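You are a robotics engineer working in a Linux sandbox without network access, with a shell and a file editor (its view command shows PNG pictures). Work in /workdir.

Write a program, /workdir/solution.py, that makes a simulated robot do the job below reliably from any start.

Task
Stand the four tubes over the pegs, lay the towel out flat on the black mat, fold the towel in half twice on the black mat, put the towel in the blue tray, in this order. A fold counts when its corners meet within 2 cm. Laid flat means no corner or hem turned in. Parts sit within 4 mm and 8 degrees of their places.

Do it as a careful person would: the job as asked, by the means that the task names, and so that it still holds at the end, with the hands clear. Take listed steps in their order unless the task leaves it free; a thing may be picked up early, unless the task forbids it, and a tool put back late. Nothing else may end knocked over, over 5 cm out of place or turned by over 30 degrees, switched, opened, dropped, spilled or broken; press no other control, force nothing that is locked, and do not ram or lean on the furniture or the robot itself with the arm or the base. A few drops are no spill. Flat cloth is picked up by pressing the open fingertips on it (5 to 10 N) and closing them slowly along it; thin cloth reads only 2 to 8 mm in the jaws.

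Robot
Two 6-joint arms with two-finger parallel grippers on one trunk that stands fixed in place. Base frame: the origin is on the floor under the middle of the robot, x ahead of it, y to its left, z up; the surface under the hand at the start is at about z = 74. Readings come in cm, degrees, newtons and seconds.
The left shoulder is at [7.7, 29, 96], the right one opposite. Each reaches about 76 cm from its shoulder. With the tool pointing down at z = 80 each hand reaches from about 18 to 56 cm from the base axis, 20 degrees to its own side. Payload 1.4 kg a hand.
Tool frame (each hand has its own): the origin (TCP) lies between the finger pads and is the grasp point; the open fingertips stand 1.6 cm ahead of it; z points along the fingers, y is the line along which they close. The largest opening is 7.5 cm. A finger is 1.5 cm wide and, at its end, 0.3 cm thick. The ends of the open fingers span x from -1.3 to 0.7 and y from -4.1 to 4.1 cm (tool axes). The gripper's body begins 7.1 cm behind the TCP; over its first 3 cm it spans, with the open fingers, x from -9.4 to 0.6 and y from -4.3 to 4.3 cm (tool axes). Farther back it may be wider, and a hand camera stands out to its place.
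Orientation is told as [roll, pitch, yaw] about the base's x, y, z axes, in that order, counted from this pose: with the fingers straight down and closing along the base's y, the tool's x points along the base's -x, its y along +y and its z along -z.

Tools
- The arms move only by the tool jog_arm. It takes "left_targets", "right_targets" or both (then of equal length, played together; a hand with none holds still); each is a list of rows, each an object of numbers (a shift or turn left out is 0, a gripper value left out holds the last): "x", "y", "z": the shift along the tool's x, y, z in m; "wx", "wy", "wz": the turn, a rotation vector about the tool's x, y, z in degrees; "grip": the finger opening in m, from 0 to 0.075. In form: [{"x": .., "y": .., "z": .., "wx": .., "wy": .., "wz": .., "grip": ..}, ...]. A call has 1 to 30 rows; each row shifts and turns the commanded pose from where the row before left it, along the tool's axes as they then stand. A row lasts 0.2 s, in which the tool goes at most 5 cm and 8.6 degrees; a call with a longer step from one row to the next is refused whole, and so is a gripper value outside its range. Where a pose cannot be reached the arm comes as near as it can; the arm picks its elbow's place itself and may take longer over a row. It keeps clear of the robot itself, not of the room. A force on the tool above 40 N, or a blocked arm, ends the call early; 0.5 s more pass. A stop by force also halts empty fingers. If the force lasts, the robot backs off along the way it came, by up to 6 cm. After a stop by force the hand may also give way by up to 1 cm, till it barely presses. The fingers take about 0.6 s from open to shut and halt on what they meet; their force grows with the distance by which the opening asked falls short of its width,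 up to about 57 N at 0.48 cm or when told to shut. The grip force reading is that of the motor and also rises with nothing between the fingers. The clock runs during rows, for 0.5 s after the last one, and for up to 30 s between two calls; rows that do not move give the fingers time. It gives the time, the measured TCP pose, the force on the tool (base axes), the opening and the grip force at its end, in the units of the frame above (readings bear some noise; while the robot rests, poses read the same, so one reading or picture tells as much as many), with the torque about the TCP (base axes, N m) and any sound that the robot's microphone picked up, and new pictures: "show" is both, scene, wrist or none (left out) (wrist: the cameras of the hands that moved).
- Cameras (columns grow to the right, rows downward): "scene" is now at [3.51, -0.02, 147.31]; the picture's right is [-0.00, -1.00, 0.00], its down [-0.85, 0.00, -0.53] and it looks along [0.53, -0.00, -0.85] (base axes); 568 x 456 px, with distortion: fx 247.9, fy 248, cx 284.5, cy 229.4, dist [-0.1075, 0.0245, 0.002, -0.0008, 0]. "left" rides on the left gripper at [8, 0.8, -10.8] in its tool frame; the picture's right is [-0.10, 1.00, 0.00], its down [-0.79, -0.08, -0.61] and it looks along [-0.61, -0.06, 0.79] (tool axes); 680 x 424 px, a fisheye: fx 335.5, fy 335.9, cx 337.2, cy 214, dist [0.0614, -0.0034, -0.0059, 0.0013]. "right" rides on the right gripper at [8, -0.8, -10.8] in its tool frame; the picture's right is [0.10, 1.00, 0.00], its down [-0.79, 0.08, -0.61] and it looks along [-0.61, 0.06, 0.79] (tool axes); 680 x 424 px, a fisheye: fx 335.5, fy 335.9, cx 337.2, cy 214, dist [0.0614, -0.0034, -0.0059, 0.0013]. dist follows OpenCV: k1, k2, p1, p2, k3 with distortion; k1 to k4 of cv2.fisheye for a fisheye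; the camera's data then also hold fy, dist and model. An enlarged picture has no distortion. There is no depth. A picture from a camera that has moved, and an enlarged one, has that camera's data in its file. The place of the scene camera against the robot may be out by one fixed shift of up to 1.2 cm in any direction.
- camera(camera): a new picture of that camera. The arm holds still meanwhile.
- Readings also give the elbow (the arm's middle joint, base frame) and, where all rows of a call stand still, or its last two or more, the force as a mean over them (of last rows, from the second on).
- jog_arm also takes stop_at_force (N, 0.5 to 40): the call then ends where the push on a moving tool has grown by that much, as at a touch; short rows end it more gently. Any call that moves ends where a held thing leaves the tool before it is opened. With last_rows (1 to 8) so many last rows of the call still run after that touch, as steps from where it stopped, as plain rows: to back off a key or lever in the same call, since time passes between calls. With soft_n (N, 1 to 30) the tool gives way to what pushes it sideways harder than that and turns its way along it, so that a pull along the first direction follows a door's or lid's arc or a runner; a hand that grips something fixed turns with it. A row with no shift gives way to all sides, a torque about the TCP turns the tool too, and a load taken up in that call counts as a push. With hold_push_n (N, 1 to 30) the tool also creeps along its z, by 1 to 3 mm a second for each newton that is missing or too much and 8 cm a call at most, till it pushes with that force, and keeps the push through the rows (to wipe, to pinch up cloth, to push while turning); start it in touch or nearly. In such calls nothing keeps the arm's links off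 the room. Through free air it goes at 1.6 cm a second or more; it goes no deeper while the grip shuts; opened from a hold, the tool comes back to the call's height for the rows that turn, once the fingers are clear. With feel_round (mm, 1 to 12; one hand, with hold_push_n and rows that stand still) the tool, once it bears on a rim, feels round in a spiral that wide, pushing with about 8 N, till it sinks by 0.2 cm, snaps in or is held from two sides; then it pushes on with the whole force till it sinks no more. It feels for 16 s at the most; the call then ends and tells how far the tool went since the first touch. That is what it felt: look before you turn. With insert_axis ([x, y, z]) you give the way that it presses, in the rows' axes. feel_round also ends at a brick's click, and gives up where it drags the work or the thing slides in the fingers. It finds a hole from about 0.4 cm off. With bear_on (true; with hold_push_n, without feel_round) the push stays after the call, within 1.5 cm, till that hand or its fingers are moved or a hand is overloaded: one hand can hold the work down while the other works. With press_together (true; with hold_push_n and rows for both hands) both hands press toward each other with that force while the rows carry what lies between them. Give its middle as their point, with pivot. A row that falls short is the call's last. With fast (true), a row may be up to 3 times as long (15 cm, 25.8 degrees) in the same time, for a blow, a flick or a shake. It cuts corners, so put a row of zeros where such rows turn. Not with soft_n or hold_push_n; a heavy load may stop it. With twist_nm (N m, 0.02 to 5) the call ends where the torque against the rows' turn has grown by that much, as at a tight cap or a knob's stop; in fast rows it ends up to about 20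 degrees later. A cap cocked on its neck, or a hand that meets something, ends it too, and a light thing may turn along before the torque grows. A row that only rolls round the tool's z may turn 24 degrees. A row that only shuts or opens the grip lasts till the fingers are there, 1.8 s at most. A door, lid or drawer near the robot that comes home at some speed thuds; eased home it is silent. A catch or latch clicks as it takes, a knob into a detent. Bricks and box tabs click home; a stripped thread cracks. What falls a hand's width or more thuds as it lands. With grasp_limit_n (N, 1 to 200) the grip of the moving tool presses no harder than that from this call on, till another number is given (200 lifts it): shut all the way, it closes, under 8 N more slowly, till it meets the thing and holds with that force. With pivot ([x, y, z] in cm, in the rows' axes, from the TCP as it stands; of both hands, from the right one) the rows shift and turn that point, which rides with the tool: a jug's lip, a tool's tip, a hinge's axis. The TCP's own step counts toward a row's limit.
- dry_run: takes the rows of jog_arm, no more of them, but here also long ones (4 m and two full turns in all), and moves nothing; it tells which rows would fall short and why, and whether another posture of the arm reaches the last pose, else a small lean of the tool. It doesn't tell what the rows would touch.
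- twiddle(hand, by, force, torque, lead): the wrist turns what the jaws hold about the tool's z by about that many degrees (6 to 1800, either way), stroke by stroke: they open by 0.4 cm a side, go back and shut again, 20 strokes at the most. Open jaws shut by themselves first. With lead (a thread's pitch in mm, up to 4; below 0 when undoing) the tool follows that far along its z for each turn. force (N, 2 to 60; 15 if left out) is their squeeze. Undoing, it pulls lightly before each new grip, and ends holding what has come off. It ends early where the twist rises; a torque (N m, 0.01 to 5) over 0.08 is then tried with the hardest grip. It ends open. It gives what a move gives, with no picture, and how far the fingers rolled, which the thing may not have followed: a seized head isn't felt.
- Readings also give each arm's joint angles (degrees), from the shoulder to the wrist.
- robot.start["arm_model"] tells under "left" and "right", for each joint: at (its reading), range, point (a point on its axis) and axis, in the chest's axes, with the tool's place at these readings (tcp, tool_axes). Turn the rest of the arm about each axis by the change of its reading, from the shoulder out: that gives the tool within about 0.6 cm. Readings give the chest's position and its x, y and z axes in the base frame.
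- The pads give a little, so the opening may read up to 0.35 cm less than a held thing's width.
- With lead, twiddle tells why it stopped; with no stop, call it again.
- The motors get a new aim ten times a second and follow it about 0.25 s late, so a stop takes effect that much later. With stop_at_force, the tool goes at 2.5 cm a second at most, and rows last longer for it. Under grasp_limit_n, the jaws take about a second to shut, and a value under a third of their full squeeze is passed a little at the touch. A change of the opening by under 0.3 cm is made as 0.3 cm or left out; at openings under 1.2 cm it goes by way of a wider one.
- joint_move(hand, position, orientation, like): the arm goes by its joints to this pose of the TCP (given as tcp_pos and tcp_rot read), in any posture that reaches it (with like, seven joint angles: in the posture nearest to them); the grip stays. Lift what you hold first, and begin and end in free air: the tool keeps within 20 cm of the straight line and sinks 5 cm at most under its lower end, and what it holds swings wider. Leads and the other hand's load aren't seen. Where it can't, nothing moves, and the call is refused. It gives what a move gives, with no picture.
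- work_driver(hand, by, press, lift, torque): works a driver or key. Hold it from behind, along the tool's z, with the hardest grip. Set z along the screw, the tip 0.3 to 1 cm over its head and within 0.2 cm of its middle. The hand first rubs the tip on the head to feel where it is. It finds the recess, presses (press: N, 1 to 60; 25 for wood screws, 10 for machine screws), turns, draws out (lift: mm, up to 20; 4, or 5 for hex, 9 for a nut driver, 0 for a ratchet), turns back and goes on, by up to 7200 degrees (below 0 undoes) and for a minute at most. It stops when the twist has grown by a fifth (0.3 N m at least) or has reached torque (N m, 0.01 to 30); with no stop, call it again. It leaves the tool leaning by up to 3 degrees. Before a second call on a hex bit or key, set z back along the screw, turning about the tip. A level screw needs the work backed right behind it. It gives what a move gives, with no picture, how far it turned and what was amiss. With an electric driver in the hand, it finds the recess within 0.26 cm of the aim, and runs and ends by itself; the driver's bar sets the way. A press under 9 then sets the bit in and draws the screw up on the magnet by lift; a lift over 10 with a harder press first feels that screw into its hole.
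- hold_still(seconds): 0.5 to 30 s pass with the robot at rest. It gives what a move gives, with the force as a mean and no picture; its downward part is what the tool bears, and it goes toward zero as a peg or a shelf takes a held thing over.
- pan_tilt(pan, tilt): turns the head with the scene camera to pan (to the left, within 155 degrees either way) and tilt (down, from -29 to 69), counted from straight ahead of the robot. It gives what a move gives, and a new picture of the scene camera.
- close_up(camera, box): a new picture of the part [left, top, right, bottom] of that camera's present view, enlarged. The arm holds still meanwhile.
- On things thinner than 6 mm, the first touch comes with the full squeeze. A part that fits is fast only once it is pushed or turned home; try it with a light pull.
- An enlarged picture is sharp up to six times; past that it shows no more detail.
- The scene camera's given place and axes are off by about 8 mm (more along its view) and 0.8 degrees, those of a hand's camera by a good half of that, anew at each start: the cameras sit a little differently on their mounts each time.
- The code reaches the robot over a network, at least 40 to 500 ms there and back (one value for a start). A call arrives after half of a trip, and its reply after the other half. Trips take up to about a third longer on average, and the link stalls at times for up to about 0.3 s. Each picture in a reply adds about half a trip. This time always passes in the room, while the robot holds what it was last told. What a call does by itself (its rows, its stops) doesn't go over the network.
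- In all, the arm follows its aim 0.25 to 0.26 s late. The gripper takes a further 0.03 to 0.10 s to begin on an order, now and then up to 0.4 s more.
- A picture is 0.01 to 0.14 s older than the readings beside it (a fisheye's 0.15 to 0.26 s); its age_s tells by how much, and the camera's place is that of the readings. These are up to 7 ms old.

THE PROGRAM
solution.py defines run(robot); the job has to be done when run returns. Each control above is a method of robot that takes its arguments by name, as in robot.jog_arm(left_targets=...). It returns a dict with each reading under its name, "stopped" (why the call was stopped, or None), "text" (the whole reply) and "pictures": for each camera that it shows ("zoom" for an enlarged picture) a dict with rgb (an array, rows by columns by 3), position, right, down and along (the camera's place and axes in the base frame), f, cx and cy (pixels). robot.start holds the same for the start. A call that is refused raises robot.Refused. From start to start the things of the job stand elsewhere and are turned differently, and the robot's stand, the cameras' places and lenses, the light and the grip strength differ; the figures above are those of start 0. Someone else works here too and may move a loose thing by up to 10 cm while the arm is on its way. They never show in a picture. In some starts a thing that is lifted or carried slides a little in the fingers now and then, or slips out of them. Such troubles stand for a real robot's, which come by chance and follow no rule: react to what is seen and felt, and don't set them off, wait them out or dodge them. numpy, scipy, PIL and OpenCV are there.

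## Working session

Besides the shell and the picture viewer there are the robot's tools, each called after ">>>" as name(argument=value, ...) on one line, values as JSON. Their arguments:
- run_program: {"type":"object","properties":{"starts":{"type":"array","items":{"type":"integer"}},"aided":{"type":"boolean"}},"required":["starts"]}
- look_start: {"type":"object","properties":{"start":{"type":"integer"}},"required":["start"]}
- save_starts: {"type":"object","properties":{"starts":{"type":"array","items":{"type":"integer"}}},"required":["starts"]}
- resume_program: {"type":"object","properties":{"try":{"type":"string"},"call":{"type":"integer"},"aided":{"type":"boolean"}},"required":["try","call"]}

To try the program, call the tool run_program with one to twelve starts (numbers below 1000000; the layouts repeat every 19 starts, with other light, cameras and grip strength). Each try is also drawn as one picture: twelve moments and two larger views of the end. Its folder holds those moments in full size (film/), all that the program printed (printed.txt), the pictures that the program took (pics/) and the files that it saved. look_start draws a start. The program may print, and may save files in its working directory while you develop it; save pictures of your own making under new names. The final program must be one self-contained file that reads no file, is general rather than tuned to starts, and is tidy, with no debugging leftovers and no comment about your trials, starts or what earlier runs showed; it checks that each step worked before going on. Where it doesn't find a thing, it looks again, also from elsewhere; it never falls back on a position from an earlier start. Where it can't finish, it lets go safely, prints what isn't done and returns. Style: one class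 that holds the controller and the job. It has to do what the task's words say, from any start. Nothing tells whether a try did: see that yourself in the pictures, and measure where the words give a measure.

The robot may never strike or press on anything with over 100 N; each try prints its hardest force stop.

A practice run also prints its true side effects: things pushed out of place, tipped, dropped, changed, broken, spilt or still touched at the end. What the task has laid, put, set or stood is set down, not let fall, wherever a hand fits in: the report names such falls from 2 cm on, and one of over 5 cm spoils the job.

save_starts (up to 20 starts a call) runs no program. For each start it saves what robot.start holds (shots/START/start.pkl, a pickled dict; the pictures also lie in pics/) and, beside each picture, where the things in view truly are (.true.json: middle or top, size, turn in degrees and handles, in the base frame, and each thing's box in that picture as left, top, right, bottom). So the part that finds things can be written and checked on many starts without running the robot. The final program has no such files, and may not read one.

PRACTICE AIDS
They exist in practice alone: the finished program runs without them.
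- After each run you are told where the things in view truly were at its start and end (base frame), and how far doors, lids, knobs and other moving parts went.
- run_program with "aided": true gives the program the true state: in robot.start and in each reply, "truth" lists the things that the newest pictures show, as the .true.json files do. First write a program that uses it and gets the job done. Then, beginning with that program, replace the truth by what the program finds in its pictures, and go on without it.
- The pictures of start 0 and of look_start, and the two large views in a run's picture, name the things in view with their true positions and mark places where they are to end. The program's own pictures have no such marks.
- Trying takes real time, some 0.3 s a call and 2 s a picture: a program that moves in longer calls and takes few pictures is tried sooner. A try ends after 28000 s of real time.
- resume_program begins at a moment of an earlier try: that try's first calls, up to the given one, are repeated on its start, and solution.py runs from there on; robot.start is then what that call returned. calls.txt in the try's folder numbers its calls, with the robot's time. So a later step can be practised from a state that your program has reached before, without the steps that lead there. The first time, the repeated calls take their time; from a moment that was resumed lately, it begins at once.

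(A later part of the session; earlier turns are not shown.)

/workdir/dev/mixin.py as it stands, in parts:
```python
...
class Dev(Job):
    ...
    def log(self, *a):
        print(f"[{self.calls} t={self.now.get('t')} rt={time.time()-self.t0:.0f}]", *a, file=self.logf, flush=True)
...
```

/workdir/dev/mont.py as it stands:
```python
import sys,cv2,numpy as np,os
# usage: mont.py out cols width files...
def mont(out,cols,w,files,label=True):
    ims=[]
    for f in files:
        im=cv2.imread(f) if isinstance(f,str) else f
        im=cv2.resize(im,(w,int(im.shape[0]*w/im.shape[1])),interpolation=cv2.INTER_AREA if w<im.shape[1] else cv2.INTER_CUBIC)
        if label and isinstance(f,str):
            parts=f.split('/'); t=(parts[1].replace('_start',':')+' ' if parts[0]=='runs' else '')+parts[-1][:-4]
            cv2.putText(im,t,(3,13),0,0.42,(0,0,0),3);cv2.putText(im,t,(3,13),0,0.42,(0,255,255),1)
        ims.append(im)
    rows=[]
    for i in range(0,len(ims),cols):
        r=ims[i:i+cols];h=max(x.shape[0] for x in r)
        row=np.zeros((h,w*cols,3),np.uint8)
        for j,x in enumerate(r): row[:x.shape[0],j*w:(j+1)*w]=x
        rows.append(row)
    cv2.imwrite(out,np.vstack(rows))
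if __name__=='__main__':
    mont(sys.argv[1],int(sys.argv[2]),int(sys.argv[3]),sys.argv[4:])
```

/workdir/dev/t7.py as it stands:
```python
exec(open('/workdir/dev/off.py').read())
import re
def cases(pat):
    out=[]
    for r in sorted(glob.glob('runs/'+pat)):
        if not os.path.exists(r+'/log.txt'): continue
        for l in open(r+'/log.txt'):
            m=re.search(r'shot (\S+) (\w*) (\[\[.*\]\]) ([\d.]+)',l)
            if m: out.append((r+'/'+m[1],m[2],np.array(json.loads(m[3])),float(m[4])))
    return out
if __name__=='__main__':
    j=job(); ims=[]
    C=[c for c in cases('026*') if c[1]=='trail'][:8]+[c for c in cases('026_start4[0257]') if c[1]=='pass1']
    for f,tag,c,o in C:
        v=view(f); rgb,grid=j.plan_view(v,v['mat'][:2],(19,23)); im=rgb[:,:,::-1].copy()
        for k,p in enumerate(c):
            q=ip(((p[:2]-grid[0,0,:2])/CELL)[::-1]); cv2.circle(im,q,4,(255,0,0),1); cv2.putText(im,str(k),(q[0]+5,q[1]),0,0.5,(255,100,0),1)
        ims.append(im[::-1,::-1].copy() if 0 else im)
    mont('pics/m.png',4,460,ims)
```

```bash
cd /workdir; cat src/g_cloth_see.py; cat dev/mixin.py; cat dev/foldlib.py; cat dev/build.sh; cat dev/e28.py
```

```text
    # ------------------------------------------------------------ seeing the towel

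    def plan_view(self, view, middle, half, z=MAT_Z):
        """A picture laid onto the level z as seen from above: rows along x, columns along y."""
        x, y = (middle[i] + np.arange(-half[i], half[i], CELL) for i in (0, 1))
        grid = np.stack([*np.meshgrid(x, y, indexing="ij"), np.full((len(x), len(y)), z)], -1)
        rgb = cv2.remap(view["rgb"], self.project(view, grid).astype(np.float32), None, cv2.INTER_CUBIC)
        return rgb, grid

    def cloth(self, rgb, dark):
        """Where a picture in which the mat is that dark shows the towel's white or red, and how red it is."""
        light, over_red, over_blue = self.tints(rgb, 0.8)
        pale = (light > 1.8 * dark) & (over_red + over_blue < 0.22) & (over_blue > -0.2) & (over_red < 0.12)
        red = (over_red < -0.15) & (over_blue < 0.25) & (light * np.exp(-over_red) > 1.4 * dark)
        cloth = ndimage.binary_fill_holes(ndimage.binary_closing(ndimage.binary_opening(pale | red), iterations=2))
        white = np.percentile(-over_red[cloth], 30) if cloth.any() else 0
        return cloth, np.where(cloth, -over_red - white, 0)

    @staticmethod
    def sample(plan, image, points):
        """The values that an image of a plan view has at points."""
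        cells = (np.asarray(points)[..., :2] - plan["grid"][0, 0, :2]) / CELL
        return ndimage.map_coordinates(image, np.moveaxis(cells, -1, 0), order=1, output=float)

    def towel_plan(self, view, middle, half, z):
        """The towel, lying at about the height z, as seen from above."""
        rgb, grid = self.plan_view(view, middle, half, z)
        cloth, red = self.cloth(rgb, np.percentile(rgb[50:-50, 50:-50, 1], 20) + 4)
        for x, y, *_ in self.obstacles:
            cloth &= self.length(grid[..., :2] - [x, y]) > 5.5
        cloth = self.largest(cloth)
        inside = CELL * (ndimage.distance_transform_edt(cloth) - ndimage.distance_transform_edt(~cloth))
        return dict(rgb=rgb, grid=grid, cloth=cloth, red=red * cloth, inside=inside, area=cloth.sum() * CELL ** 2)

    def crossings(self, plan):
        """The crossings of the red stripes: each one's point and the headings of its two stripes."""
        red = ndimage.gaussian_filter(plan["red"], 0.15 / CELL)
        peaks = (red == ndimage.maximum_filter(red, round(1.5 / CELL))) & (red > 0.45)
        headings = np.arange(0, 180, 3)
        arms = np.r_[-1.5:-0.6:0.2, 0.7:1.6:0.2][:, None, None] * self.level(headings)
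        square = np.abs(np.abs(headings[:, None] - headings) - 90)
        found = []
        for point in plan["grid"][peaks]:
            stripe = np.minimum(self.sample(plan, plan["red"], point + arms), 0.3).mean(0)
            pair = np.argmax(np.where(square < 35, stripe[:, None] + stripe - 2e-5 * square ** 2, -1))
            found.append((point, headings[list(divmod(pair, len(headings)))]))
        return found

    def corners(self, plan):
        """The towel's corners that lie open on the mat, told from the ends of folds by their stripes.

        Each has its tip, the directions of its two edges, a doubt, and how much of the tip is missing.
        """
        steps = np.arange(0, 5, 0.05)
        found = []
        for point, headings in self.crossings(plan):
            for signs in itertools.product((1, -1), repeat=2):
                edges = self.level(headings) * np.array(signs)[:, None]
                outside = self.sample(plan, plan["inside"], point - steps[:, None, None] * edges) < 0
                hems = np.where(outside.any(0), steps[outside.argmax(0)], 9)
                tip = point - hems @ edges
                rim = self.sample(plan, plan["inside"], tip + np.arange(1, 6)[:, None, None] * edges)
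                missing = -self.sample(plan, plan["inside"], [tip])[0]
                doubt = (3 * np.abs(hems - np.clip(hems, *HEM)).sum() + 2 * max(3.6 - hems.sum(), 0)
                         + 2 * abs(edges[0] @ edges[1]) + 3 * np.minimum(np.abs(rim), 1).mean() + max(missing, 0))
                if doubt < 3:
                    found.append(dict(tip=tip, edges=edges[np.argsort(hems)], doubt=doubt, missing=missing, hems=np.sort(hems)))
        found.sort(key=lambda corner: corner["doubt"])
        return [corner for i, corner in enumerate(found)
                if all(self.length(corner["tip"] - better["tip"]) > 2 for better in found[:i])]

    def farthest(self, plan, direction):
        """The towel's farthest point in a direction, told like a corner."""
        points = plan["grid"][plan["cloth"]]
        tip = points[np.argmax(points @ direction)]
        inward = self.heading(points[self.length(points - tip) < 3.5].mean(0) - tip)
        return dict(tip=tip, edges=self.level(inward + np.array([45, -45])), doubt=4, missing=0)

    def tips(self, plan):
        """The open corners, and the other points that stick out."""
        found = list(plan["corners"])
        for direction in self.level(np.arange(0, 360, 45)):
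            tip = self.farthest(plan, direction)
            if all(self.length(tip["tip"] - known["tip"]) > 4 for known in found):
                found.append(tip)
        return found

    def see_towel(self, z=MAT_Z + 0.3):
        """A new look at the mat and the table beyond it: their plan view, with the towel's open corners."""
        middle, half = self.mat[:2] + [3, 0], self.mat[3:] + [6, 2.5]
        view = self.close_look(self.overview, [*middle, z] + np.stack(self.every((-1, 1), (-1, 1), [0]), -1) * [*half, 0])
        plan = self.towel_plan(view, middle, half, z)
        return dict(plan, corners=self.corners(plan))

    def flat(self, plan, leeway):
        """The corners (near left and right, far left and right) if the towel lies flat and square on the mat."""
        whole = [corner["tip"] for corner in plan["corners"] if corner["missing"] < 0.8 + 0.6 * leeway]
        if len(whole) != 4 or plan["area"] < (1.004 - 0.015 * leeway) * TOWEL[0] * TOWEL[1]:
            return None
        near, far = np.split(np.array(sorted(whole, key=lambda tip: tip[0])), 2)
        corners = np.r_[near[np.argsort(-near[:, 1])], far[np.argsort(-far[:, 1])]] * [1, 1, 0] + MAT_Z * UP
        on_mat = np.all(np.abs((corners[:, :2] - self.mat[:2]) @ self.about(2, self.mat[2])[:2, :2]) < self.mat[3:] - 0.3)
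        handy = corners[0, 1] - corners[1, 1] > 0.95 * TOWEL[0] and near[:, 0].min() > 26.5
        return corners if on_mat and handy else None

    def find_heap(self):
        """The middle of the heaped towel, known by its red stripes."""
        middle, half = np.array([50, self.mat[1] + 4, TABLE_Z + 2.5]), np.array([32, 45, 0])
        for shift in (0, 12, -12):
            view = self.close_look(self.overview, middle + np.stack(self.every((-1, 1), (-1, 1), [0]), -1) * half)
            rgb, grid = self.plan_view(view, middle, half, middle[2])
            stripes = ndimage.binary_opening(self.cloth(rgb, GREY)[1] > 0.2) & (grid[..., 1] < self.wall)
            patch = self.largest(ndimage.distance_transform_edt(~stripes) < 2.5 / CELL) & stripes
            if patch.sum() * CELL ** 2 > 5:
                return np.percentile(grid[patch], (2, 98), axis=0).mean(0)
            self.sweep({hand: (self.parked(hand)[0] + [6, shift - 12, 0], self.parked(hand)[1]) for hand in HANDS})
            self.call("hold_still", seconds=0.5)
        raise Unfinished("the towel was not found")


import pickle, time, sys, os
np.set_printoptions(precision=2, suppress=True, linewidth=200)
class Dev(Job):
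    def __init__(self, robot):
        super().__init__(robot); self.calls = 0; self.t0 = time.time(); self.logf = open('log.txt', 'w'); self.tag = ''
        os.makedirs('v', exist_ok=True)
    def log(self, *a):
        print(f"[{self.calls} t={self.now.get('t')} rt={time.time()-self.t0:.0f}]", *a, file=self.logf, flush=True)
    def call(self, tool, **kw):
        r = super().call(tool, **kw); self.calls += 1
        known = ('left_', 'right_', 'chest', 'head pan', 'left joints', 'right joints')
        odd = {k: v for k, v in r.items() if not k.startswith(known) and k not in ('t', 'text', 'pictures', 'truth', 'taken', 'stops so far') and v}
        if odd: self.log('ODD', tool, odd)
        return r
    def look(self, camera, box=None):
        v = super().look(camera, box)
        d = {k: x for k, x in v.items() if k != 'rgb'}; d['truth'] = self.now.get('truth'); d['mat'] = self.mat; d['gain'] = self.gains[camera]
        d['hands'] = {h: self.pose(h) for h in HANDS}; d['widths'] = {h: self.now.get(h + '_width') for h in HANDS}
        name = f'v/{self.calls:04d}_{camera}' + ('' if box is None else '_z')
        pickle.dump(d, open(name + '.pkl', 'wb')); cv2.imwrite(name + '.png', np.round(v['rgb'] / d['gain'])[:, :, ::-1].astype(np.uint8)); self.last = v['name'] = name
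        return v
    def say(self, h, tag=''):
        p, R = self.pose(h); g, G = self.aim(h)
        self.log(tag, h, 'tip', self.tip(h), 'err', p - g, 'z', R[:, 2], 'x', R[:, 0], 'F', np.array(self.now[h + '_contact_force']), 'w', self.now[h + '_width'], 'g', self.now[h + '_gripper_force'])
    def save(self, name):
        d = {k: v for k, v in self.__dict__.items() if k not in ('robot', 'logf', 't0', 'nudges')}
        pickle.dump(d, open(f'state_{name}.pkl', 'wb')); self.log('SAVED', name)
    def restore(self, run, name):
        self.__dict__.update(pickle.load(open(f'/workdir/runs/{run}/state_{name}.pkl', 'rb')))
        self.now.update(self.robot.start)
        if isinstance(self.obstacles, dict): self.obstacles = list(self.obstacles.values())
    def truth(self, name):
        return [t for t in (self.now.get('truth') or []) if t['name'] == name]
    def cal(self, p):
        T = np.array(self.mat_true)
        return (np.asarray(p, float) - T) @ self.turn([0, 0, self.mat[2]]).T + [self.mat[0], self.mat[1], MAT_Z]
    def corners_true(self):
        t = self.truth('towel')
        if self.truth('black mat'): self.mat_true = self.truth('black mat')[0]['top']
        return (self.cal(t[0]['own_corners']), t[0]['lies_open']) if t else (None, None)
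    def note(self, tag):
        c, o = self.corners_true()
        self.log('shot', self.last, tag, '[[]]' if c is None else c.round(1).tolist(), o or 0, None if c is None else np.linalg.norm(c - np.roll(c, -1, 0), axis=1))
    def shot(self, pts, tag):
        v = self.close_look(self.overview, pts); self.note(tag); return v
    def hang(self):
        w = super().hang(); self.log('MARK hung', w); return w
    def trail(self, hand):
        self.log('TRAIL', hand, self.now[hand + '_width']); super().trail(hand)
    def put_down(self):
        self.log('BLOCKED', sys.exc_info()[1]); super().put_down()
    def see_towel(self, z=MAT_Z + 0.3, tag=None):
        plan = super().see_towel(z); self.note(tag or self.tag or 'see')
        self.log('corners', round(plan['area']), [(c['tip'][:2].round(1).tolist(), round(c['doubt'], 1), round(c['missing'], 1)) for c in plan['corners']])
        return plan
    def pinch(self, holds, **kw):
        ok = super().pinch(holds, **kw)
        for h in holds: self.say(h, f'PINCH {ok} room {holds[h]["room"]:.1f} at {holds[h]["tip"]}')
        return ok
    @property
    def no(self): return int(os.getcwd().split('start')[-1])
    @property
    def run_no(self): return int(os.getcwd().split('/')[-1][:3])
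    def true_scene(self):
        self.look('scene'); self.corners_true(); self.see_tubes()
    def see_tubes(self):
        b = super().see_tubes(); self.log('BENCH', b['covered'], len(b['pegs']), [t[:2].round(1).tolist() for t in b['tubes']]); return b
    def move_tube(self, hand, tube, peg, height, A, B):
        self.log('PLAN', tube, peg, height, 'lean', round(np.degrees(np.arcsin(-A[2, 0]))), 'heads', [round(float(self.heading(F[:, 1]) - 90)) for F in (A, B)], 'rooms', self.room(hand, (tube + height * UP, A)).round(1), self.room(hand, (peg + height * UP, B)).round(1))
        super().move_tube(hand, tube, peg, height, A, B)
    def review_tube(self, hand, view):
        a = self.tube; super().review_tube(hand, view); self.log('REVIEW', a[0], self.tube[0] - a[0], self.tube[1] - a[1], 'foot', self.held_tube(hand)[0], 'err', self.pose(hand)[0] - self.aim(hand)[0])
    def fit_peg(self, view, foot, *a):
        g = super().fit_peg(view, foot, *a)
        if a: self.log('PEG', g if g is None else g - foot)
        return g
    def fit_tube(self, view, foot, axis=UP, doubt=(1, 1, .01, .01, .01)):
        g = super().fit_tube(view, foot, axis, doubt)
        if doubt[2] == 0.5: self.log('TUBE', g and (g[0] - foot, g[2]))
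        return g
def run(robot):
    j = Dev(robot)
    try: main(j)
    except Exception as e:
        import traceback; j.log('CRASH', traceback.format_exc()); print('CRASH', repr(e)[:80])
def tr(j,tag,pic=False,rel=None):
    if pic: j.shot(np.array([[26,-22,74],[26,22,74],[50,-22,90],[50,22,90.]])+[0,j.mat[1],0],'raw'+tag)
    else: j.look('scene')
    C=j.corners_true()[0]; C=C if C is None else C[j.order]-(0 if rel is None else rel)
    j.log('TR',tag,None if C is None else C.round(1).tolist(),[(j.now[h+'_width'],j.now[h+'_gripper_force']) for h in HANDS]); return C
def flat_of(run):
    import re,json
    L=open(f'/workdir/runs/{run}/log.txt').read().split('FLAT'); C=np.array(json.loads(L[1].split('\n')[0]))
    T=np.array(json.loads(re.findall(r'shot \S+ \w+ (\[\[.*\]\]) ',L[0])[-1])); return C,np.linalg.norm(C[:,None]-T,axis=2).argmin(1)
def drag(j,hand,spot,shift,force=3,z=0.3,lean=0,opening=0,head=None):
    hd=j.bearing(hand,spot) if head is None else head
    F=j.easy(hand,spot,j.axes(hd,lean),j.axes(hd,lean))[1]; spot=np.r_[spot[:2],MAT_Z]
    j.sweep({hand:j.at_tip(spot+7*UP,F)},grip=opening); j.move(hand,j.at_tip(spot+2.5*UP,F)); j.settle(hand)
    j.move(hand,j.at_tip(spot+z*UP,F),step=0.7); j.follow({hand:[j.goal[hand]]},press=force); a=j.tip(hand)
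    j.follow({hand:[j.joints_for(hand,j.at_tip(spot+z*UP+s*shift,F)) for s in np.linspace(0,1,6)[1:]]},press=force); b=j.tip(hand)
    j.log('DRAG',hand,a-spot,b-a,np.array(j.now[hand+'_contact_force']))
    j.move(hand,j.at_tip(b+3*UP,F),step=1); j.move(hand,j.at_tip(b+7*UP,F))
def pinch2(j,holds,force=10,wait=3):
    above=lambda z:{h:j.at_tip(H['tip']+z*UP,H['frame']) for h,H in holds.items()}
    j.sweep(above(7),grip=max(H['opening'] for H in holds.values())); j.glide({h:[p] for h,p in above(1.4).items()},step=2.5); j.settle(*holds,within=0.25,tries=3)
    j.glide({h:[p] for h,p in above(0).items()},step=0.7); j.follow({h:[j.goal[h]] for h in holds},press=force)
    W=lambda:[(j.now[h+'_width'],j.now[h+'_gripper_force']) for h in holds]
    for h,H in holds.items(): j.log('DOWN',j.tip(h)-H['tip'])
    j.squeeze(holds,7.5); j.grip(dict.fromkeys(holds,0)); a=W(); j.squeeze(holds,200); b=W(); j.call('hold_still',seconds=1); j.log('WIDTHS',a,b,W())
    j.tabs.update({h:H['tab'] for h,H in holds.items()})
    for h,H in holds.items(): j.log('SHUT',j.tip(h)-H['tip'])
    j.glide({h:[j.at_tip(j.tip(h)+2*UP,H['frame'])] for h,H in holds.items()},step=1.5)
def fold2(j,h,start,end,a=4,bulge=0,bite=1.9,opening=4.2,short=2.8,tilt=10,pin=True,shape=FOLD,wipe=1.1,pics=1,lift=1.0,step=2):
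    along=j.unit(end-start); ahead=np.cross(UP,along)*SIDE[h]; o=OTHER[h]
    H=j.hold(h,start+a*ahead+bite*along,along,opening=opening)
    if pin: j.pin(o,start+0.7*(end-start)+6*ahead,j.at_tip(H['tip'],H['frame']))
    pinch2(j,{h:H}); rel=lambda:j.tip(h)
    if pin: j.unpin(o)
    tr(j,'lift',0,j.tip(h)); j.look(h,[240,110,440,235])
    way=end+a*ahead-short*along-H['tip']; L=j.length(way)
    P=[(H['tip']+s*way+max(lift*z*L,1.6)*UP+bulge*np.interp(s,[0,.3,.75,1],[0,1,1,0])*ahead,j.turn(t*tilt*np.cross(UP,along))@H['frame']) for s,z,t in shape]
    if pics:
        j.lead_tips({h:P[:3]},step); tr(j,'top',1,j.tip(h)); j.lead_tips({h:P[3:-1]},step); tr(j,'low',1,j.tip(h)); j.lead_tips({h:P[-1:]},step)
    else: j.lead_tips({h:P},step)
    j.settle(h); tr(j,'end',0,j.tip(h)); j.log('TIP',j.tip(h)-end); tr(j,'end',0,end); j.look(h,[240,110,440,235])
    j.grip({h:1.5}); tr(j,'open',0,end); j.look(h,[240,110,440,235])
    j.let_go({h:along},wipe); tr(j,'wiped',0,end); j.see_towel(tag='fold2')
def hold3(j,hand,edge,inward,deep=2.2,out=0.9,dip=7,offs=(0,-10,10),other=None):
    off,flip,lean=j.every(offs,(90,-90),range(-30,61,10)); hd=j.heading(inward)+off; U=j.level(hd); w=deep+out
    F=Rotation.from_rotvec(dip*np.cross(U,UP),degrees=True).as_matrix()@j.axes(hd+flip,lean)
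    tips=np.r_[edge[:2],MAT_Z+w/2*np.sin(np.radians(dip))]+(deep-w/2)*U
    cost=0.3*np.abs(lean)+0.4*np.abs(off)-5*j.level(hd+flip)@j.level(j.bearing(hand,edge))
    i,room=j.best(hand,[tips,tips+7*UP],F,cost,other)
    return dict(tip=tips[i],frame=F[i],room=room,opening=w,inward=U[i],tab=None)
def pinch3(j,holds,force=7,sweep=1.0):
    above=lambda z:{h:j.at_tip(H['tip']+z*UP,H['frame']) for h,H in holds.items()}; w=max(H['opening'] for H in holds.values())
    j.sweep(above(7),grip=w); j.glide({h:[p] for h,p in above(1.8).items()},step=2.5); j.settle(*holds,within=0.25,tries=3)
    j.glide({h:[p] for h,p in above(0).items()},step=0.7); j.follow({h:[j.goal[h]] for h in holds},press=force)
    for h,H in holds.items(): j.log('DOWN',j.tip(h)-H['tip'])
    ws=np.r_[np.arange(w-0.35,0.8,-0.35),0,0,0]
    j.follow({h:[j.joints_for(h,j.at_tip(H['tip']+sweep*(w-max(x,0.5))/2*H['inward'],H['frame'])) for x in ws] for h,H in holds.items()},dict.fromkeys(holds,ws),press=force)
    j.tabs.update({h:H['tab'] for h,H in holds.items()})
    for h,H in holds.items(): j.log('SHUT',j.tip(h)-H['tip'],(w-.5)/2,j.now[h+'_width'],j.now[h+'_gripper_force']); H['tip']=H['tip']+sweep*(w-.5)/2*H['inward']
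    j.glide({h:[j.at_tip(j.tip(h)+2*UP,H['frame'])] for h,H in holds.items()},step=1.5)
def fold3(j,h,start,end,a=2.5,bulge=5,deep=2.6,dip=7,force=7,sweep=1.0,short=3,tilt=10,pin=True,shape=FOLD,wipe=1.1,step=2,stop=0):
    along=j.unit(end-start); ahead=np.cross(UP,along)*SIDE[h]; o=OTHER[h]
    H=hold3(j,h,start+a*ahead,along,deep,dip=dip)
    if pin: j.pin(o,start+0.7*(end-start)+6*ahead,j.at_tip(H['tip'],H['frame']))
    pinch3(j,{h:H},force,sweep)
    if pin: j.unpin(o)
    tr(j,'lift',0,j.tip(h)); j.look(h,[240,110,440,235])
    if stop: return
    way=end+a*ahead-short*along-H['tip']; way[2]=0; L=j.length(way)
    P=[(H['tip']+s*way+max(z*L,1.4)*UP+bulge*np.interp(s,[0,.3,.75,1],[0,1,1,0])*ahead,j.turn(t*tilt*np.cross(UP,along))@H['frame']) for s,z,t in shape]
    j.lead_tips({h:P},step)
    j.settle(h); j.log('TIP',j.tip(h)-end); tr(j,'end',0,end); j.look(h,[240,110,440,235])
    j.grip({h:1.5}); tr(j,'open',0,end)
    j.let_go({h:along},wipe); tr(j,'wiped',0,end); j.see_towel(tag='fold2')
def pinch4(j,h,edge,inward,deep,out,rise,force=10,still=1.0,cap=15):
    H=hold3(j,h,edge,inward,deep,out,dip=0); U=H['inward']; w0=deep+out; inner=np.r_[edge[:2],MAT_Z]+deep*U
    def at(w,z=0):
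        dip=min(np.degrees(np.arcsin(min(rise/max(w,.01),1))),cap); F=j.turn(dip*np.cross(U,UP))@H['frame']; w=max(w,0.5)
        return j.at_tip(inner-(w/2+(1-still)*(w0-w)/2)*U+(z+w/2*np.sin(np.radians(dip)))*UP,F)
    j.sweep({h:at(w0,7)},grip=w0); j.move(h,at(w0,1.8),step=2.5); j.settle(h,within=0.2,tries=3); j.move(h,at(w0,0),step=0.7); j.follow({h:[j.goal[h]]},press=force)
    T=lambda p:(j.tip(h)-p[0]-p[1]@FINGERTIP)@np.c_[U,UP]
    a=T(at(w0)); ws=np.r_[np.arange(w0-0.33,0.8,-0.33),0,0,0]
    j.follow({h:[j.joints_for(h,at(w)) for w in ws]},{h:ws},press=force); j.log('SHUT',a,T(at(0)),j.now[h+'_width'],j.now[h+'_gripper_force'])
    j.tabs[h]=None; H['tip']=np.r_[j.tip(h)[:2],MAT_Z]; j.move(h,j.at_tip(j.tip(h)+2*UP,H['frame']),step=1.5); return H
def probe(j,h,H):
    j.move(h,j.at_tip(H['tip']+5*UP+H['inward'],H['frame'])); j.look(h,[220,90,460,250]); tr(j,'lift',0,j.tip(h))
    j.move(h,j.at_tip(H['tip']+1.2*UP,H['frame']),step=1.5); j.let_go({h:-H['inward']},0.6)
def creases(j,plan):
    P=plan['grid'][plan['cloth']]; out=[]
    for s in (1,-1):
        Q=P[P[:,1]*s>(P[:,1]*s).max()-3]; x=np.percentile(Q[:,0],98); Q=P[abs(P[:,0]-x+1.2)<0.4]; out.append(np.r_[x,Q[np.argmax(Q[:,1]*s),1],MAT_Z])
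    return out
def pinch5(j,holds,force=8):
    above=lambda z:{h:j.at_tip(H['tip']+z*UP,H['frame']) for h,H in holds.items()}; w=max(H['opening'] for H in holds.values()); F=lambda:[np.array(j.now[h+'_contact_force']) for h in holds]
    j.sweep(above(7),grip=w); j.glide({h:[p] for h,p in above(1.4).items()},step=2.5); j.settle(*holds,within=0.25,tries=3); a=F()
    j.glide({h:[p] for h,p in above(0).items()},step=0.7); b=F(); j.follow({h:[j.goal[h]] for h in holds},press=force); j.log('DOWN',[j.tip(h)-H['tip'] for h,H in holds.items()],a,b,F())
    ws=np.r_[np.arange(w-0.33,0.8,-0.33),0,0]; j.send({h:[j.sent[h]]*len(ws) for h in holds},dict.fromkeys(holds,ws))
    j.tabs.update({h:H['tab'] for h,H in holds.items()})
    for h,H in holds.items(): j.log('SHUT',j.tip(h)-H['tip'],j.now[h+'_width'],j.now[h+'_gripper_force'],F())
    j.glide({h:[j.at_tip(j.tip(h)+2*UP,H['frame'])] for h,H in holds.items()},step=1.5)
def foldC(j,h,a,b,ref,inset=1.3,bulge=-6,lift=1,step=2,when=(0,.3,.75,1),shape=FOLD):
    along=j.unit(b-a); H=hold3(j,h,a-inset*AHEAD,along,2.6,0.8,dip=2); pinch5(j,{h:H}); way=b-inset*AHEAD-2.2*along-H['tip']; way[2]=0; L=j.length(way); j.look(h,[220,90,460,250])
    Q=[(H['tip']+s*way+max(lift*z*L,1.4)*UP+bulge*np.interp(s,when,[0,1,1,0])*AHEAD,j.turn(t*10*np.cross(UP,along))@H['frame']) for s,z,t in shape]
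    j.lead_tips({h:Q[:3]},step); tr(j,'top',1,ref); j.lead_tips({h:Q[3:4]},step); tr(j,'low',1,ref); j.lead_tips({h:Q[4:]},step); tr(j,'end',1,ref); j.let_go({h:along},1.1); tr(j,'wiped',0,ref); j.see_towel()
#!/bin/bash
# usage: build.sh experiment.py
cd /workdir; cat src/*.py dev/mixin.py $1 > solution.py; python3 -m py_compile solution.py; rm -rf __pycache__
def main(j):
    j.calibrate(); j.true_scene(); j.save('cal')
    C=j.spread_towel(); j.log('FLAT',C.round(1).tolist()); j.save('flat')
    j.tag='fold1'
    ok=j.fold_first(C); plan=j.see_towel(); j.save('fold1')
    if ok:
        j.tag='fold2'; j.fold_second(C[0],C[1]); j.see_towel(); j.save('fold2')
```

```bash
cd /workdir; cat dev/story.py dev/fshow.sh dev/seq.py; python3 - <<'E'
import re,json,glob,numpy as np
np.set_printoptions(precision=1,suppress=True,linewidth=200)
for f in sorted(glob.glob('runs/065*/log.txt')):
    out=[]
    for m in re.finditer(r'shot (\S+) (\w+) (\[\[.*\]\]) (\S+)',open(f).read()):
        C=np.array(json.loads(m[3])); 
        if C.size==0: continue
        if float(m[4])>0.96 and m[2]=='see':
            i=np.argsort(C[:,0]); n=i[:2][np.argsort(-C[i[:2],1])]; a=i[2:][np.argsort(-C[i[2:],1])]
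            out.append(f"{C[n,2]-74.3}{C[a,2]-74.3}")
        if m[2]=='fold1':
            i=np.argsort(-C[:,1]); out.append('F1 '+str(np.sort(C[i[:2],2])-74.3)+str(np.sort(C[i[2:],2])-74.3))
    print(f[5:16],' '.join(out))
E
```

```text
import sys,glob,re
for r in sorted(glob.glob('/workdir/runs/'+sys.argv[1])):
    out=[]
    for l in open(r+'/log.txt'):
        if m:=re.search(r'shot \S+ (\w+) \[\[.*\]\] ([\d.]+)',l):
            if m[1]!='hung': out.append(f"| {m[1]}={m[2]}")
        elif m:=re.search(r'STYLE \((.*?)\) (.*)',l): out.append('S'+m[1].replace(', ','/')+('e' if 'True' in m[2] else ''))
        elif m:=re.search(r'PINCH.* w ([\d.]+)',l): out.append(m[1])
        elif m:=re.search(r'MARK hung ([\d.]+)',l): out.append(f"w{float(m[1]):.0f}")
        elif m:=re.search(r'BLOCKED (.*)',l): out.append('SLIP' if 'left the tool' in m[1] else 'BLOCK:'+m[1][:60])
        elif 'CRASH' in l: out.append('CRASH')
    print(r[-11:],' '.join(out))
#!/bin/bash
# fshow.sh cols width run... : all zoom pictures of runs
cd /workdir; c=$1; w=$2; shift; shift; F=""
for r in "$@"; do F="$F $(ls runs/${r}_*/v/*_z.png)"; echo "== $r"; grep "TR\|TIP\|WIDTHS\|CRASH\|Error\|ODD\|DOWN\|SHUT\|DRAG\|MOVED\|SAVED" runs/${r}_*/log.txt | cut -d']' -f2- | cut -c1-170 | sed 's/, /,/g'; done
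python3 dev/mont.py pics/m.png $c $w $F
exec(open('/workdir/dev/t7.py').read().split("if __name__")[0])
# seq.py 'run:from:to,...' cols width
j=job(); ims=[]
for spec in sys.argv[1].split(','):
    r,a,b=(spec.split(':')+['',''])[:3]
    C=cases(r); n=list(range(len(C)))[int(a) if a else None:int(b) if b else None]
    for k in n:
        f,tag,c,o=C[k]; v=view(f); j.mat=v['mat']; text=f'{f[5:8]}:{f[14:].split("/")[0]} #{k} {tag} {o}'
        if tag.startswith(('hung','hang','raw')):
            im=bgr(v); im=cv2.copyMakeBorder(im,0,max(0,int(im.shape[1]*.88)-im.shape[0]),0,max(0,int(im.shape[0]/.88)-im.shape[1]),0); cv2.putText(im,text,(3,16),0,0.6,(0,255,255),1); ims.append(im)
        else:
            plan=j.towel_plan(v,j.mat[:2]+[3,0],j.mat[3:]+[6,2.5],MAT_Z+.3); ims.append(draw_plan(plan,j.corners(plan),c if c.size else None,text+f' {plan["area"]:.0f}'))
mont('pics/m.png',int(sys.argv[2]),int(sys.argv[3]),ims)
065_start38 [0.1 0.2][0.1 0.1]
065_start39 [1.3 0.8][0.4 0.9] [0.6 0.1][0.1 0.7] [1.2 1. ][0.1 1.1] [0.2 0.1][0.1 0.6] F1 [0.1 1.6][0.1 1.2]
065_start40 [1.3 0.1][0.1 0.1] [1.3 0.8][0.1 1. ] [1.7 0.1][0.1 0.1] [1.3 0.7][0.6 0.7] [1.6 0.7][0.1 0.1] [1.2 0.9][1.  0.6] [0.8 0.6][0.1 0.1] [1.  1.3][0.3 0.7] [0.2 1. ][0.1 0.1] F1 [0.1 2.1][0.3 1.5]
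065_start41 [0.1 1.2][0.1 0.4] [0.1 1.2][0.2 0.7] [0.3 1.6][0.1 1.3] [0.7 1.6][0.3 0.3]
065_start42 [1.7 0.6][0.  0.1] [1.3 1.3][0.1 0.4] [0.4 1.2][-0.2  0.1] [1.3 1.3][0.1 0.4] [1.4 1.4][0.1 0.3] [0.8 1.3][0.1 0.2]
065_start43 [0.1 1.3][0.4 0.7]
065_start44 [0.1 0.1][0.1 2.1] [0.7 0.6][1.  0.6]
065_start45 [1.3 0.9][0.3 0.1] [0.1 1.4][0.2 0.2] [1.3 0.7][0.1 0.1] F1 [0.6 1.6][0.6 1.8]
065_start46 [1.  0.8][0.1 0.7] [1.  0.1][0.1 1. ] [0.5 0.7][0.2 0.6]
065_start47 [0.4 0.5][0.7 0.1] [0.6 1.3][0.1 0.9] [0.7 1.2][0.6 1.1] [0.5 1.2][0.2 1.1] [1.1 0.1][0.5 0.1] F1 [0.5 1.7][0.1 1.6]
```

```bash
cd /workdir; cat src/d_cam.py; sed -n 1,200p src/f_tubes.py | grep -n "def " ; nproc; free -g | head -2
```

```text
    # ------------------------------------------------------------------- cameras

    def look(self, camera, box=None):
        """A new picture, whole or of a box, with the camera's calibrated place."""
        if box is None:
            picture = self.call("camera", camera=camera)["pictures"][camera]
        else:
            picture = self.call("close_up", camera=camera, box=[int(v) for v in box])["pictures"]["zoom"]
        told = (np.array(picture["position"]), np.column_stack([picture[k] for k in ("right", "down", "along")]))
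        view = dict(picture, camera=camera, told=told, joints=None if camera == "scene" else self.joints(camera))
        view["place"] = self.camera_place(view, self.scene_error if camera == "scene" else self.arm_error[camera])
        if camera not in self.gains:
            self.gains[camera] = GREY / self.own_grey(view)
        gains = self.gains[camera]
        view["rgb"] = np.minimum(picture["rgb"] * gains, 255 * gains.min()).astype(np.float32)  # glare stays white
        return view

    def own_grey(self, view):
        """The colour that dark grey has in a whole picture: the robot's plate, or for a hand's camera the mat."""
        a, b, _, d = PLATE_TOP if view["camera"] == "scene" else self.mat_corners()
        u, v = self.every(*[np.linspace(0.15, 0.85, 30)] * 2)
        pixels = self.project(view, a + np.outer(u, b - a) + np.outer(v, d - a)).astype(int)
        columns, rows = pixels[((pixels >= 0) & (pixels < view["rgb"].shape[1::-1])).all(1)].T
        colours = cv2.blur(view["rgb"].astype(np.float32), (5, 5))[rows, columns] + 1
        return np.median(colours / colours[:, 1:2], axis=0) * np.median(colours[:, 1])

    def camera_place(self, view, error):
        p, frame = view["told"]
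        if view["camera"] != "scene":
            read, read_frame = self.chain(view["camera"], view["joints"])[0]
            true, true_frame = self.true_pose(view["camera"], view["joints"], error)
            shift = true_frame @ read_frame.T
            p, frame = true + shift @ (p - read), shift @ frame
        return p + frame @ error[-6:-3], frame @ self.turn(error[-3:])

    @staticmethod
    def project(view, points):
        """Pixels of points."""
        local = (np.asarray(points, float) - view["place"][0]) @ view["place"][1]
        x, y, z = np.moveaxis(local, -1, 0)
        k, model = view.get("dist"), view.get("model")
        if model == "fisheye":
            r = np.hypot(x, y) + 1e-9
            angle = np.arctan2(r, z)
            scale = angle * np.polyval([*k[::-1], 1], angle ** 2) / r
            x, y = x * scale, y * scale
        else:
            x, y = x / np.maximum(z, 1e-3), y / np.maximum(z, 1e-3)
        if model == "radial":
            r2 = x * x + y * y
            scale = np.polyval([k[4], k[1], k[0], 1], r2)
            x, y = (x * scale + 2 * k[2] * x * y + k[3] * (r2 + 2 * x * x),
                    y * scale + k[2] * (r2 + 2 * y * y) + 2 * k[3] * x * y)
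        return np.stack([view["cx"] + view["f"] * x, view["cy"] + view.get("fy", view["f"]) * y], -1)

    def rays(self, view, pixels):
        """Directions of pixels, in the camera's own axes."""
        flat = np.asarray(pixels, float).reshape(-1, 1, 2)
        matrix = np.array([[view["f"], 0, view["cx"]], [0, view.get("fy", view["f"]), view["cy"]], [0, 0, 1.0]])
        undo = cv2.fisheye.undistortPoints if view.get("model") == "fisheye" else cv2.undistortPoints
        xy = undo(flat, matrix, np.array(view.get("dist", np.zeros(5)), float)).reshape(np.shape(pixels))
        return self.unit(np.concatenate([xy, np.ones_like(xy[..., :1])], -1))

    def at_height(self, view, pixels, z):
        """The points at the height z that pixels show."""
        p, frame = view["place"]
        d = self.rays(view, pixels) @ frame.T
        return p + d * ((z - p[2]) / np.minimum(d[..., 2], -1e-3))[..., None]

    def close_look(self, view, points):
        """An enlarged picture, from the camera of a whole view, that takes in the points."""
        height, width = view["rgb"].shape[:2]
        pixels = self.project(view, points)
        middle = (pixels.min(0) + pixels.max(0)) / 2
        half = np.maximum(np.ptp(pixels, axis=0) / 2, 30)
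        low, high = np.maximum(middle - half, 0), np.minimum(middle + half, [width, height])
        return self.look(view["camera"], [*low, *high])

    @staticmethod
    def tints(rgb, blur=1.0):
        """Brightness, and the log ratios of green to red and of green to blue."""
        r, g, b = np.moveaxis(cv2.GaussianBlur(np.maximum(rgb, 0), (0, 0), blur) + 4, -1, 0)
        return g, np.log(g / r), np.log(g / b)

    def table_and_grey(self, rgb):
        light, over_red, over_blue = self.tints(rgb)
        green = over_red + over_blue
        table = (green > 0.24) & (over_red > 0.1) & (over_blue > 0.02)
        grey = (np.abs(green) < 0.16) & (np.abs(over_red - over_blue) < 0.3) & (light < 2.1 * GREY)
        return ndimage.binary_opening(table), ndimage.binary_opening(grey)

    def table_top(self, view):
        """Where a picture shows the table's green, and all that lies within its outline."""
        table = self.largest(self.table_and_grey(view["rgb"])[0])
        within = np.zeros(table.shape, np.uint8)
        if table.any():
            cv2.fillConvexPoly(within, cv2.convexHull(np.argwhere(table)[:, ::-1].copy()), 1)
        return table, within > 0

    # --------------------------------------------------------------- calibration

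    def mat_corners(self, mat=None, grow=0.0):
        x, y, yaw, depth, width = self.mat if mat is None else mat
        signs = np.array([[1, -1, 0], [1, 1, 0], [-1, 1, 0], [-1, -1, 0]])
        return [x, y, MAT_Z] + (signs * [depth + grow, width + grow, 0]) @ self.turn([0, 0, yaw]).T

    def find_mat(self, view):
        """The mat is the largest dark patch that the table's green surrounds."""
        dark = self.table_and_grey(view["rgb"])[1] & self.table_top(view)[1]
        patch = self.largest(ndimage.binary_opening(dark, iterations=4))
        if patch.sum() < 2000:
            return None
        points = self.at_height(view, np.argwhere(patch)[:, ::-1], MAT_Z)[:, :2].astype(np.float32)
        (x, y), size, yaw = cv2.minAreaRect(points)
        quarters = int(round(yaw / 90))
        return np.array([x, y, yaw - 90 * quarters, *np.roll(size, quarters) / 2])

    @staticmethod
    def largest(mask):
        labels, count = ndimage.label(mask)
        return labels == 1 + np.argmax(np.bincount(labels.ravel())[1:]) if count else mask

    def mat_edges(self, view):
        """Rays to the mat's edges in a picture, as a list of (edge's number, rays)."""
        table, grey = self.table_and_grey(view["rgb"])
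        green = self.tints(view["rgb"])[0]
        slope = np.stack([cv2.Sobel(green, cv2.CV_32F, 1, 0), cv2.Sobel(green, cv2.CV_32F, 0, 1)], -1) / 8
        steep = np.linalg.norm(slope, axis=-1)
        usable = np.pad(np.ones(np.subtract(steep.shape, 14), np.uint8), 7)
        if view.get("model") == "fisheye":
            cv2.fillPoly(usable, [OWN_HAND], 0)
        rows, columns = np.nonzero(usable & (steep > 2))
        across = np.round(5 * self.unit(slope[rows, columns])).astype(int)
        between = table[rows + across[:, 1], columns + across[:, 0]] & grey[rows - across[:, 1], columns - across[:, 0]]
        rows, columns = rows[between], columns[between]
        if len(rows) < 50:
            return []
        pixels, out, here = np.c_[columns, rows], self.unit(slope[rows, columns]), steep[rows, columns]
        before, after = (ndimage.map_coordinates(steep, (pixels + s * out).T[::-1], order=1) for s in (-1, 1))
        crest = (here > before) & (here >= after)
        pixels = (pixels + out * (0.5 * (before - after) / (before - 2 * here + after - 1e-6))[:, None])[crest]
        rays, outer = self.rays(view, pixels), self.rays(view, pixels + out[crest])
        corners = (self.mat_corners() - view["place"][0]) @ view["place"][1]
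        inward = self.unit(np.cross(np.roll(corners, -1, 0), corners))
        within = (rays @ inward.T > -0.17).all(1)
        found, dice = [], np.random.default_rng(0)
        for edge, normal in enumerate(inward):
            mine = rays[within & (np.abs(rays @ normal) < 0.17) & (self.unit(outer - rays) @ normal < -0.85)]
            if len(mine) < 40:
                continue
            planes = self.unit(np.cross(*mine[dice.integers(len(mine), size=(2, 150))]))
            hits = (np.abs(planes @ mine.T) * view["f"] < 0.7) & (np.abs(planes @ normal) > 0.98)[:, None]
            mine = mine[hits[hits.sum(1).argmax()]]
            if len(mine) >= 40:
                _, along, plane = np.linalg.svd(mine, full_matrices=False)[2]
                ends = mine[np.argsort(mine @ along)[[len(mine) // 8, -len(mine) // 8]]]
                found.append((edge, ends - np.outer(ends @ plane, plane)))
        return found

    def sight_mat(self, view):
        edges = self.mat_edges(view)
        self.sightings.append(({k: view[k] for k in ("camera", "told", "joints")}, edges))
        return len(edges)

    def adjust(self):
        """Fit the mat and the errors of arms and cameras to all sightings of the mat's edges."""
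        size = len(ARM_DOUBT)
        doubt = np.r_[ARM_DOUBT, ARM_DOUBT, SCENE_DOUBT]

        def split(x):
            return {"left": x[:size], "right": x[size:2 * size], "scene": x[2 * size:-5]}, x[-5:]

        def misses(x):
            errors, mat = split(x)
            corners, out = self.mat_corners(mat), []
            for view, edges in self.sightings:
                p, frame = self.camera_place(view, errors[view["camera"]])
                sides = np.roll(corners, -1, 0) - corners
                facing = np.cross(sides, p - corners)[:, 2:] < 0  # there the mat's foot is seen
                normals = self.unit(np.cross(corners - facing * UP * (MAT_Z - TABLE_Z) - p, sides)) @ frame
                noise = 0.0005 if view["camera"] == "scene" else 0.004
                out += [rays @ normals[edge] / noise for edge, rays in edges]
            out = np.concatenate(out)
            return np.r_[out / (1 + (out / 3) ** 2) ** 0.25, x[:-5] / doubt, (mat - self.mat) / 5]

        start = np.r_[self.arm_error["left"], self.arm_error["right"], self.scene_error, self.mat]
        errors, self.mat = split(least_squares(misses, start, method="lm", ftol=1e-4).x)
        self.scene_error = errors.pop("scene")
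        self.arm_error = errors

    def calibrate(self):
        """Show the mat to every camera from several postures and fit the robot's errors to it."""
        for hand in HANDS:
            self.take_over(hand, self.joints_for(hand, self.parked(hand)))
        for pan in (0, 10, -10):
            self.call("pan_tilt", pan=pan, tilt=58)
            self.call("hold_still", seconds=0.5)
            self.overview = self.look("scene")
            self.mat = self.find_mat(self.overview)
            if self.mat is not None:
                break
        else:
            raise Unfinished("the mat was not found")
        self.sight_mat(self.close_look(self.overview, self.mat_corners(grow=3)))
        for hand, side in zip(HANDS, (1, -1)):
            for dx, dy, z, heading, lean, tip in CALIBRATION:
                p = np.array([max(self.mat[0] + dx, 24), self.mat[1] + side * dy, TABLE_Z + z])
                pose = p, self.axes(-side * heading, lean, -side * tip)
                if self.room(hand, pose) > 0.7:
                    with contextlib.suppress(Blocked):
                        self.sweep({hand: pose}, grip=7.5)
                        self.call("hold_still", seconds=0.5)
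                        self.sight_mat(self.look(hand))
            self.park(hand)
        self.adjust()
        self.overview["place"] = self.camera_place(self.overview, self.scene_error)
        green = np.argwhere(self.table_top(self.overview)[0])[:, ::-1]
        self.wall = np.percentile(self.at_height(self.overview, green, TABLE_Z)[:, 1], 99.8)

4:    def tube_grip(self, hand, tube, peg):
19:    def wrist_look(self, hand, foot, height):
23:    def holds_tube(self, hand):
26:    def held_tube(self, hand):
31:    def note_tube(self, hand, foot, axis):
35:    def review_tube(self, hand, view):
46:    def upright(self, foot, frame):
51:    def take_tube(self, hand, foot, height, frame):
66:    def carry_tube(self, hand, foot, frame):
76:    def seat_tube(self, hand, peg, frame):
100:    def leave_tube(self, hand):
107:    def move_tube(self, hand, tube, peg, height, taking, setting):
123:    def draw_drainer(self, hand, peg, tubes):
134:    def stand_tubes(self, hand="right"):
2
               total        used        free      shared  buff/cache   available
Mem:               3           0           3           0           0           3
```

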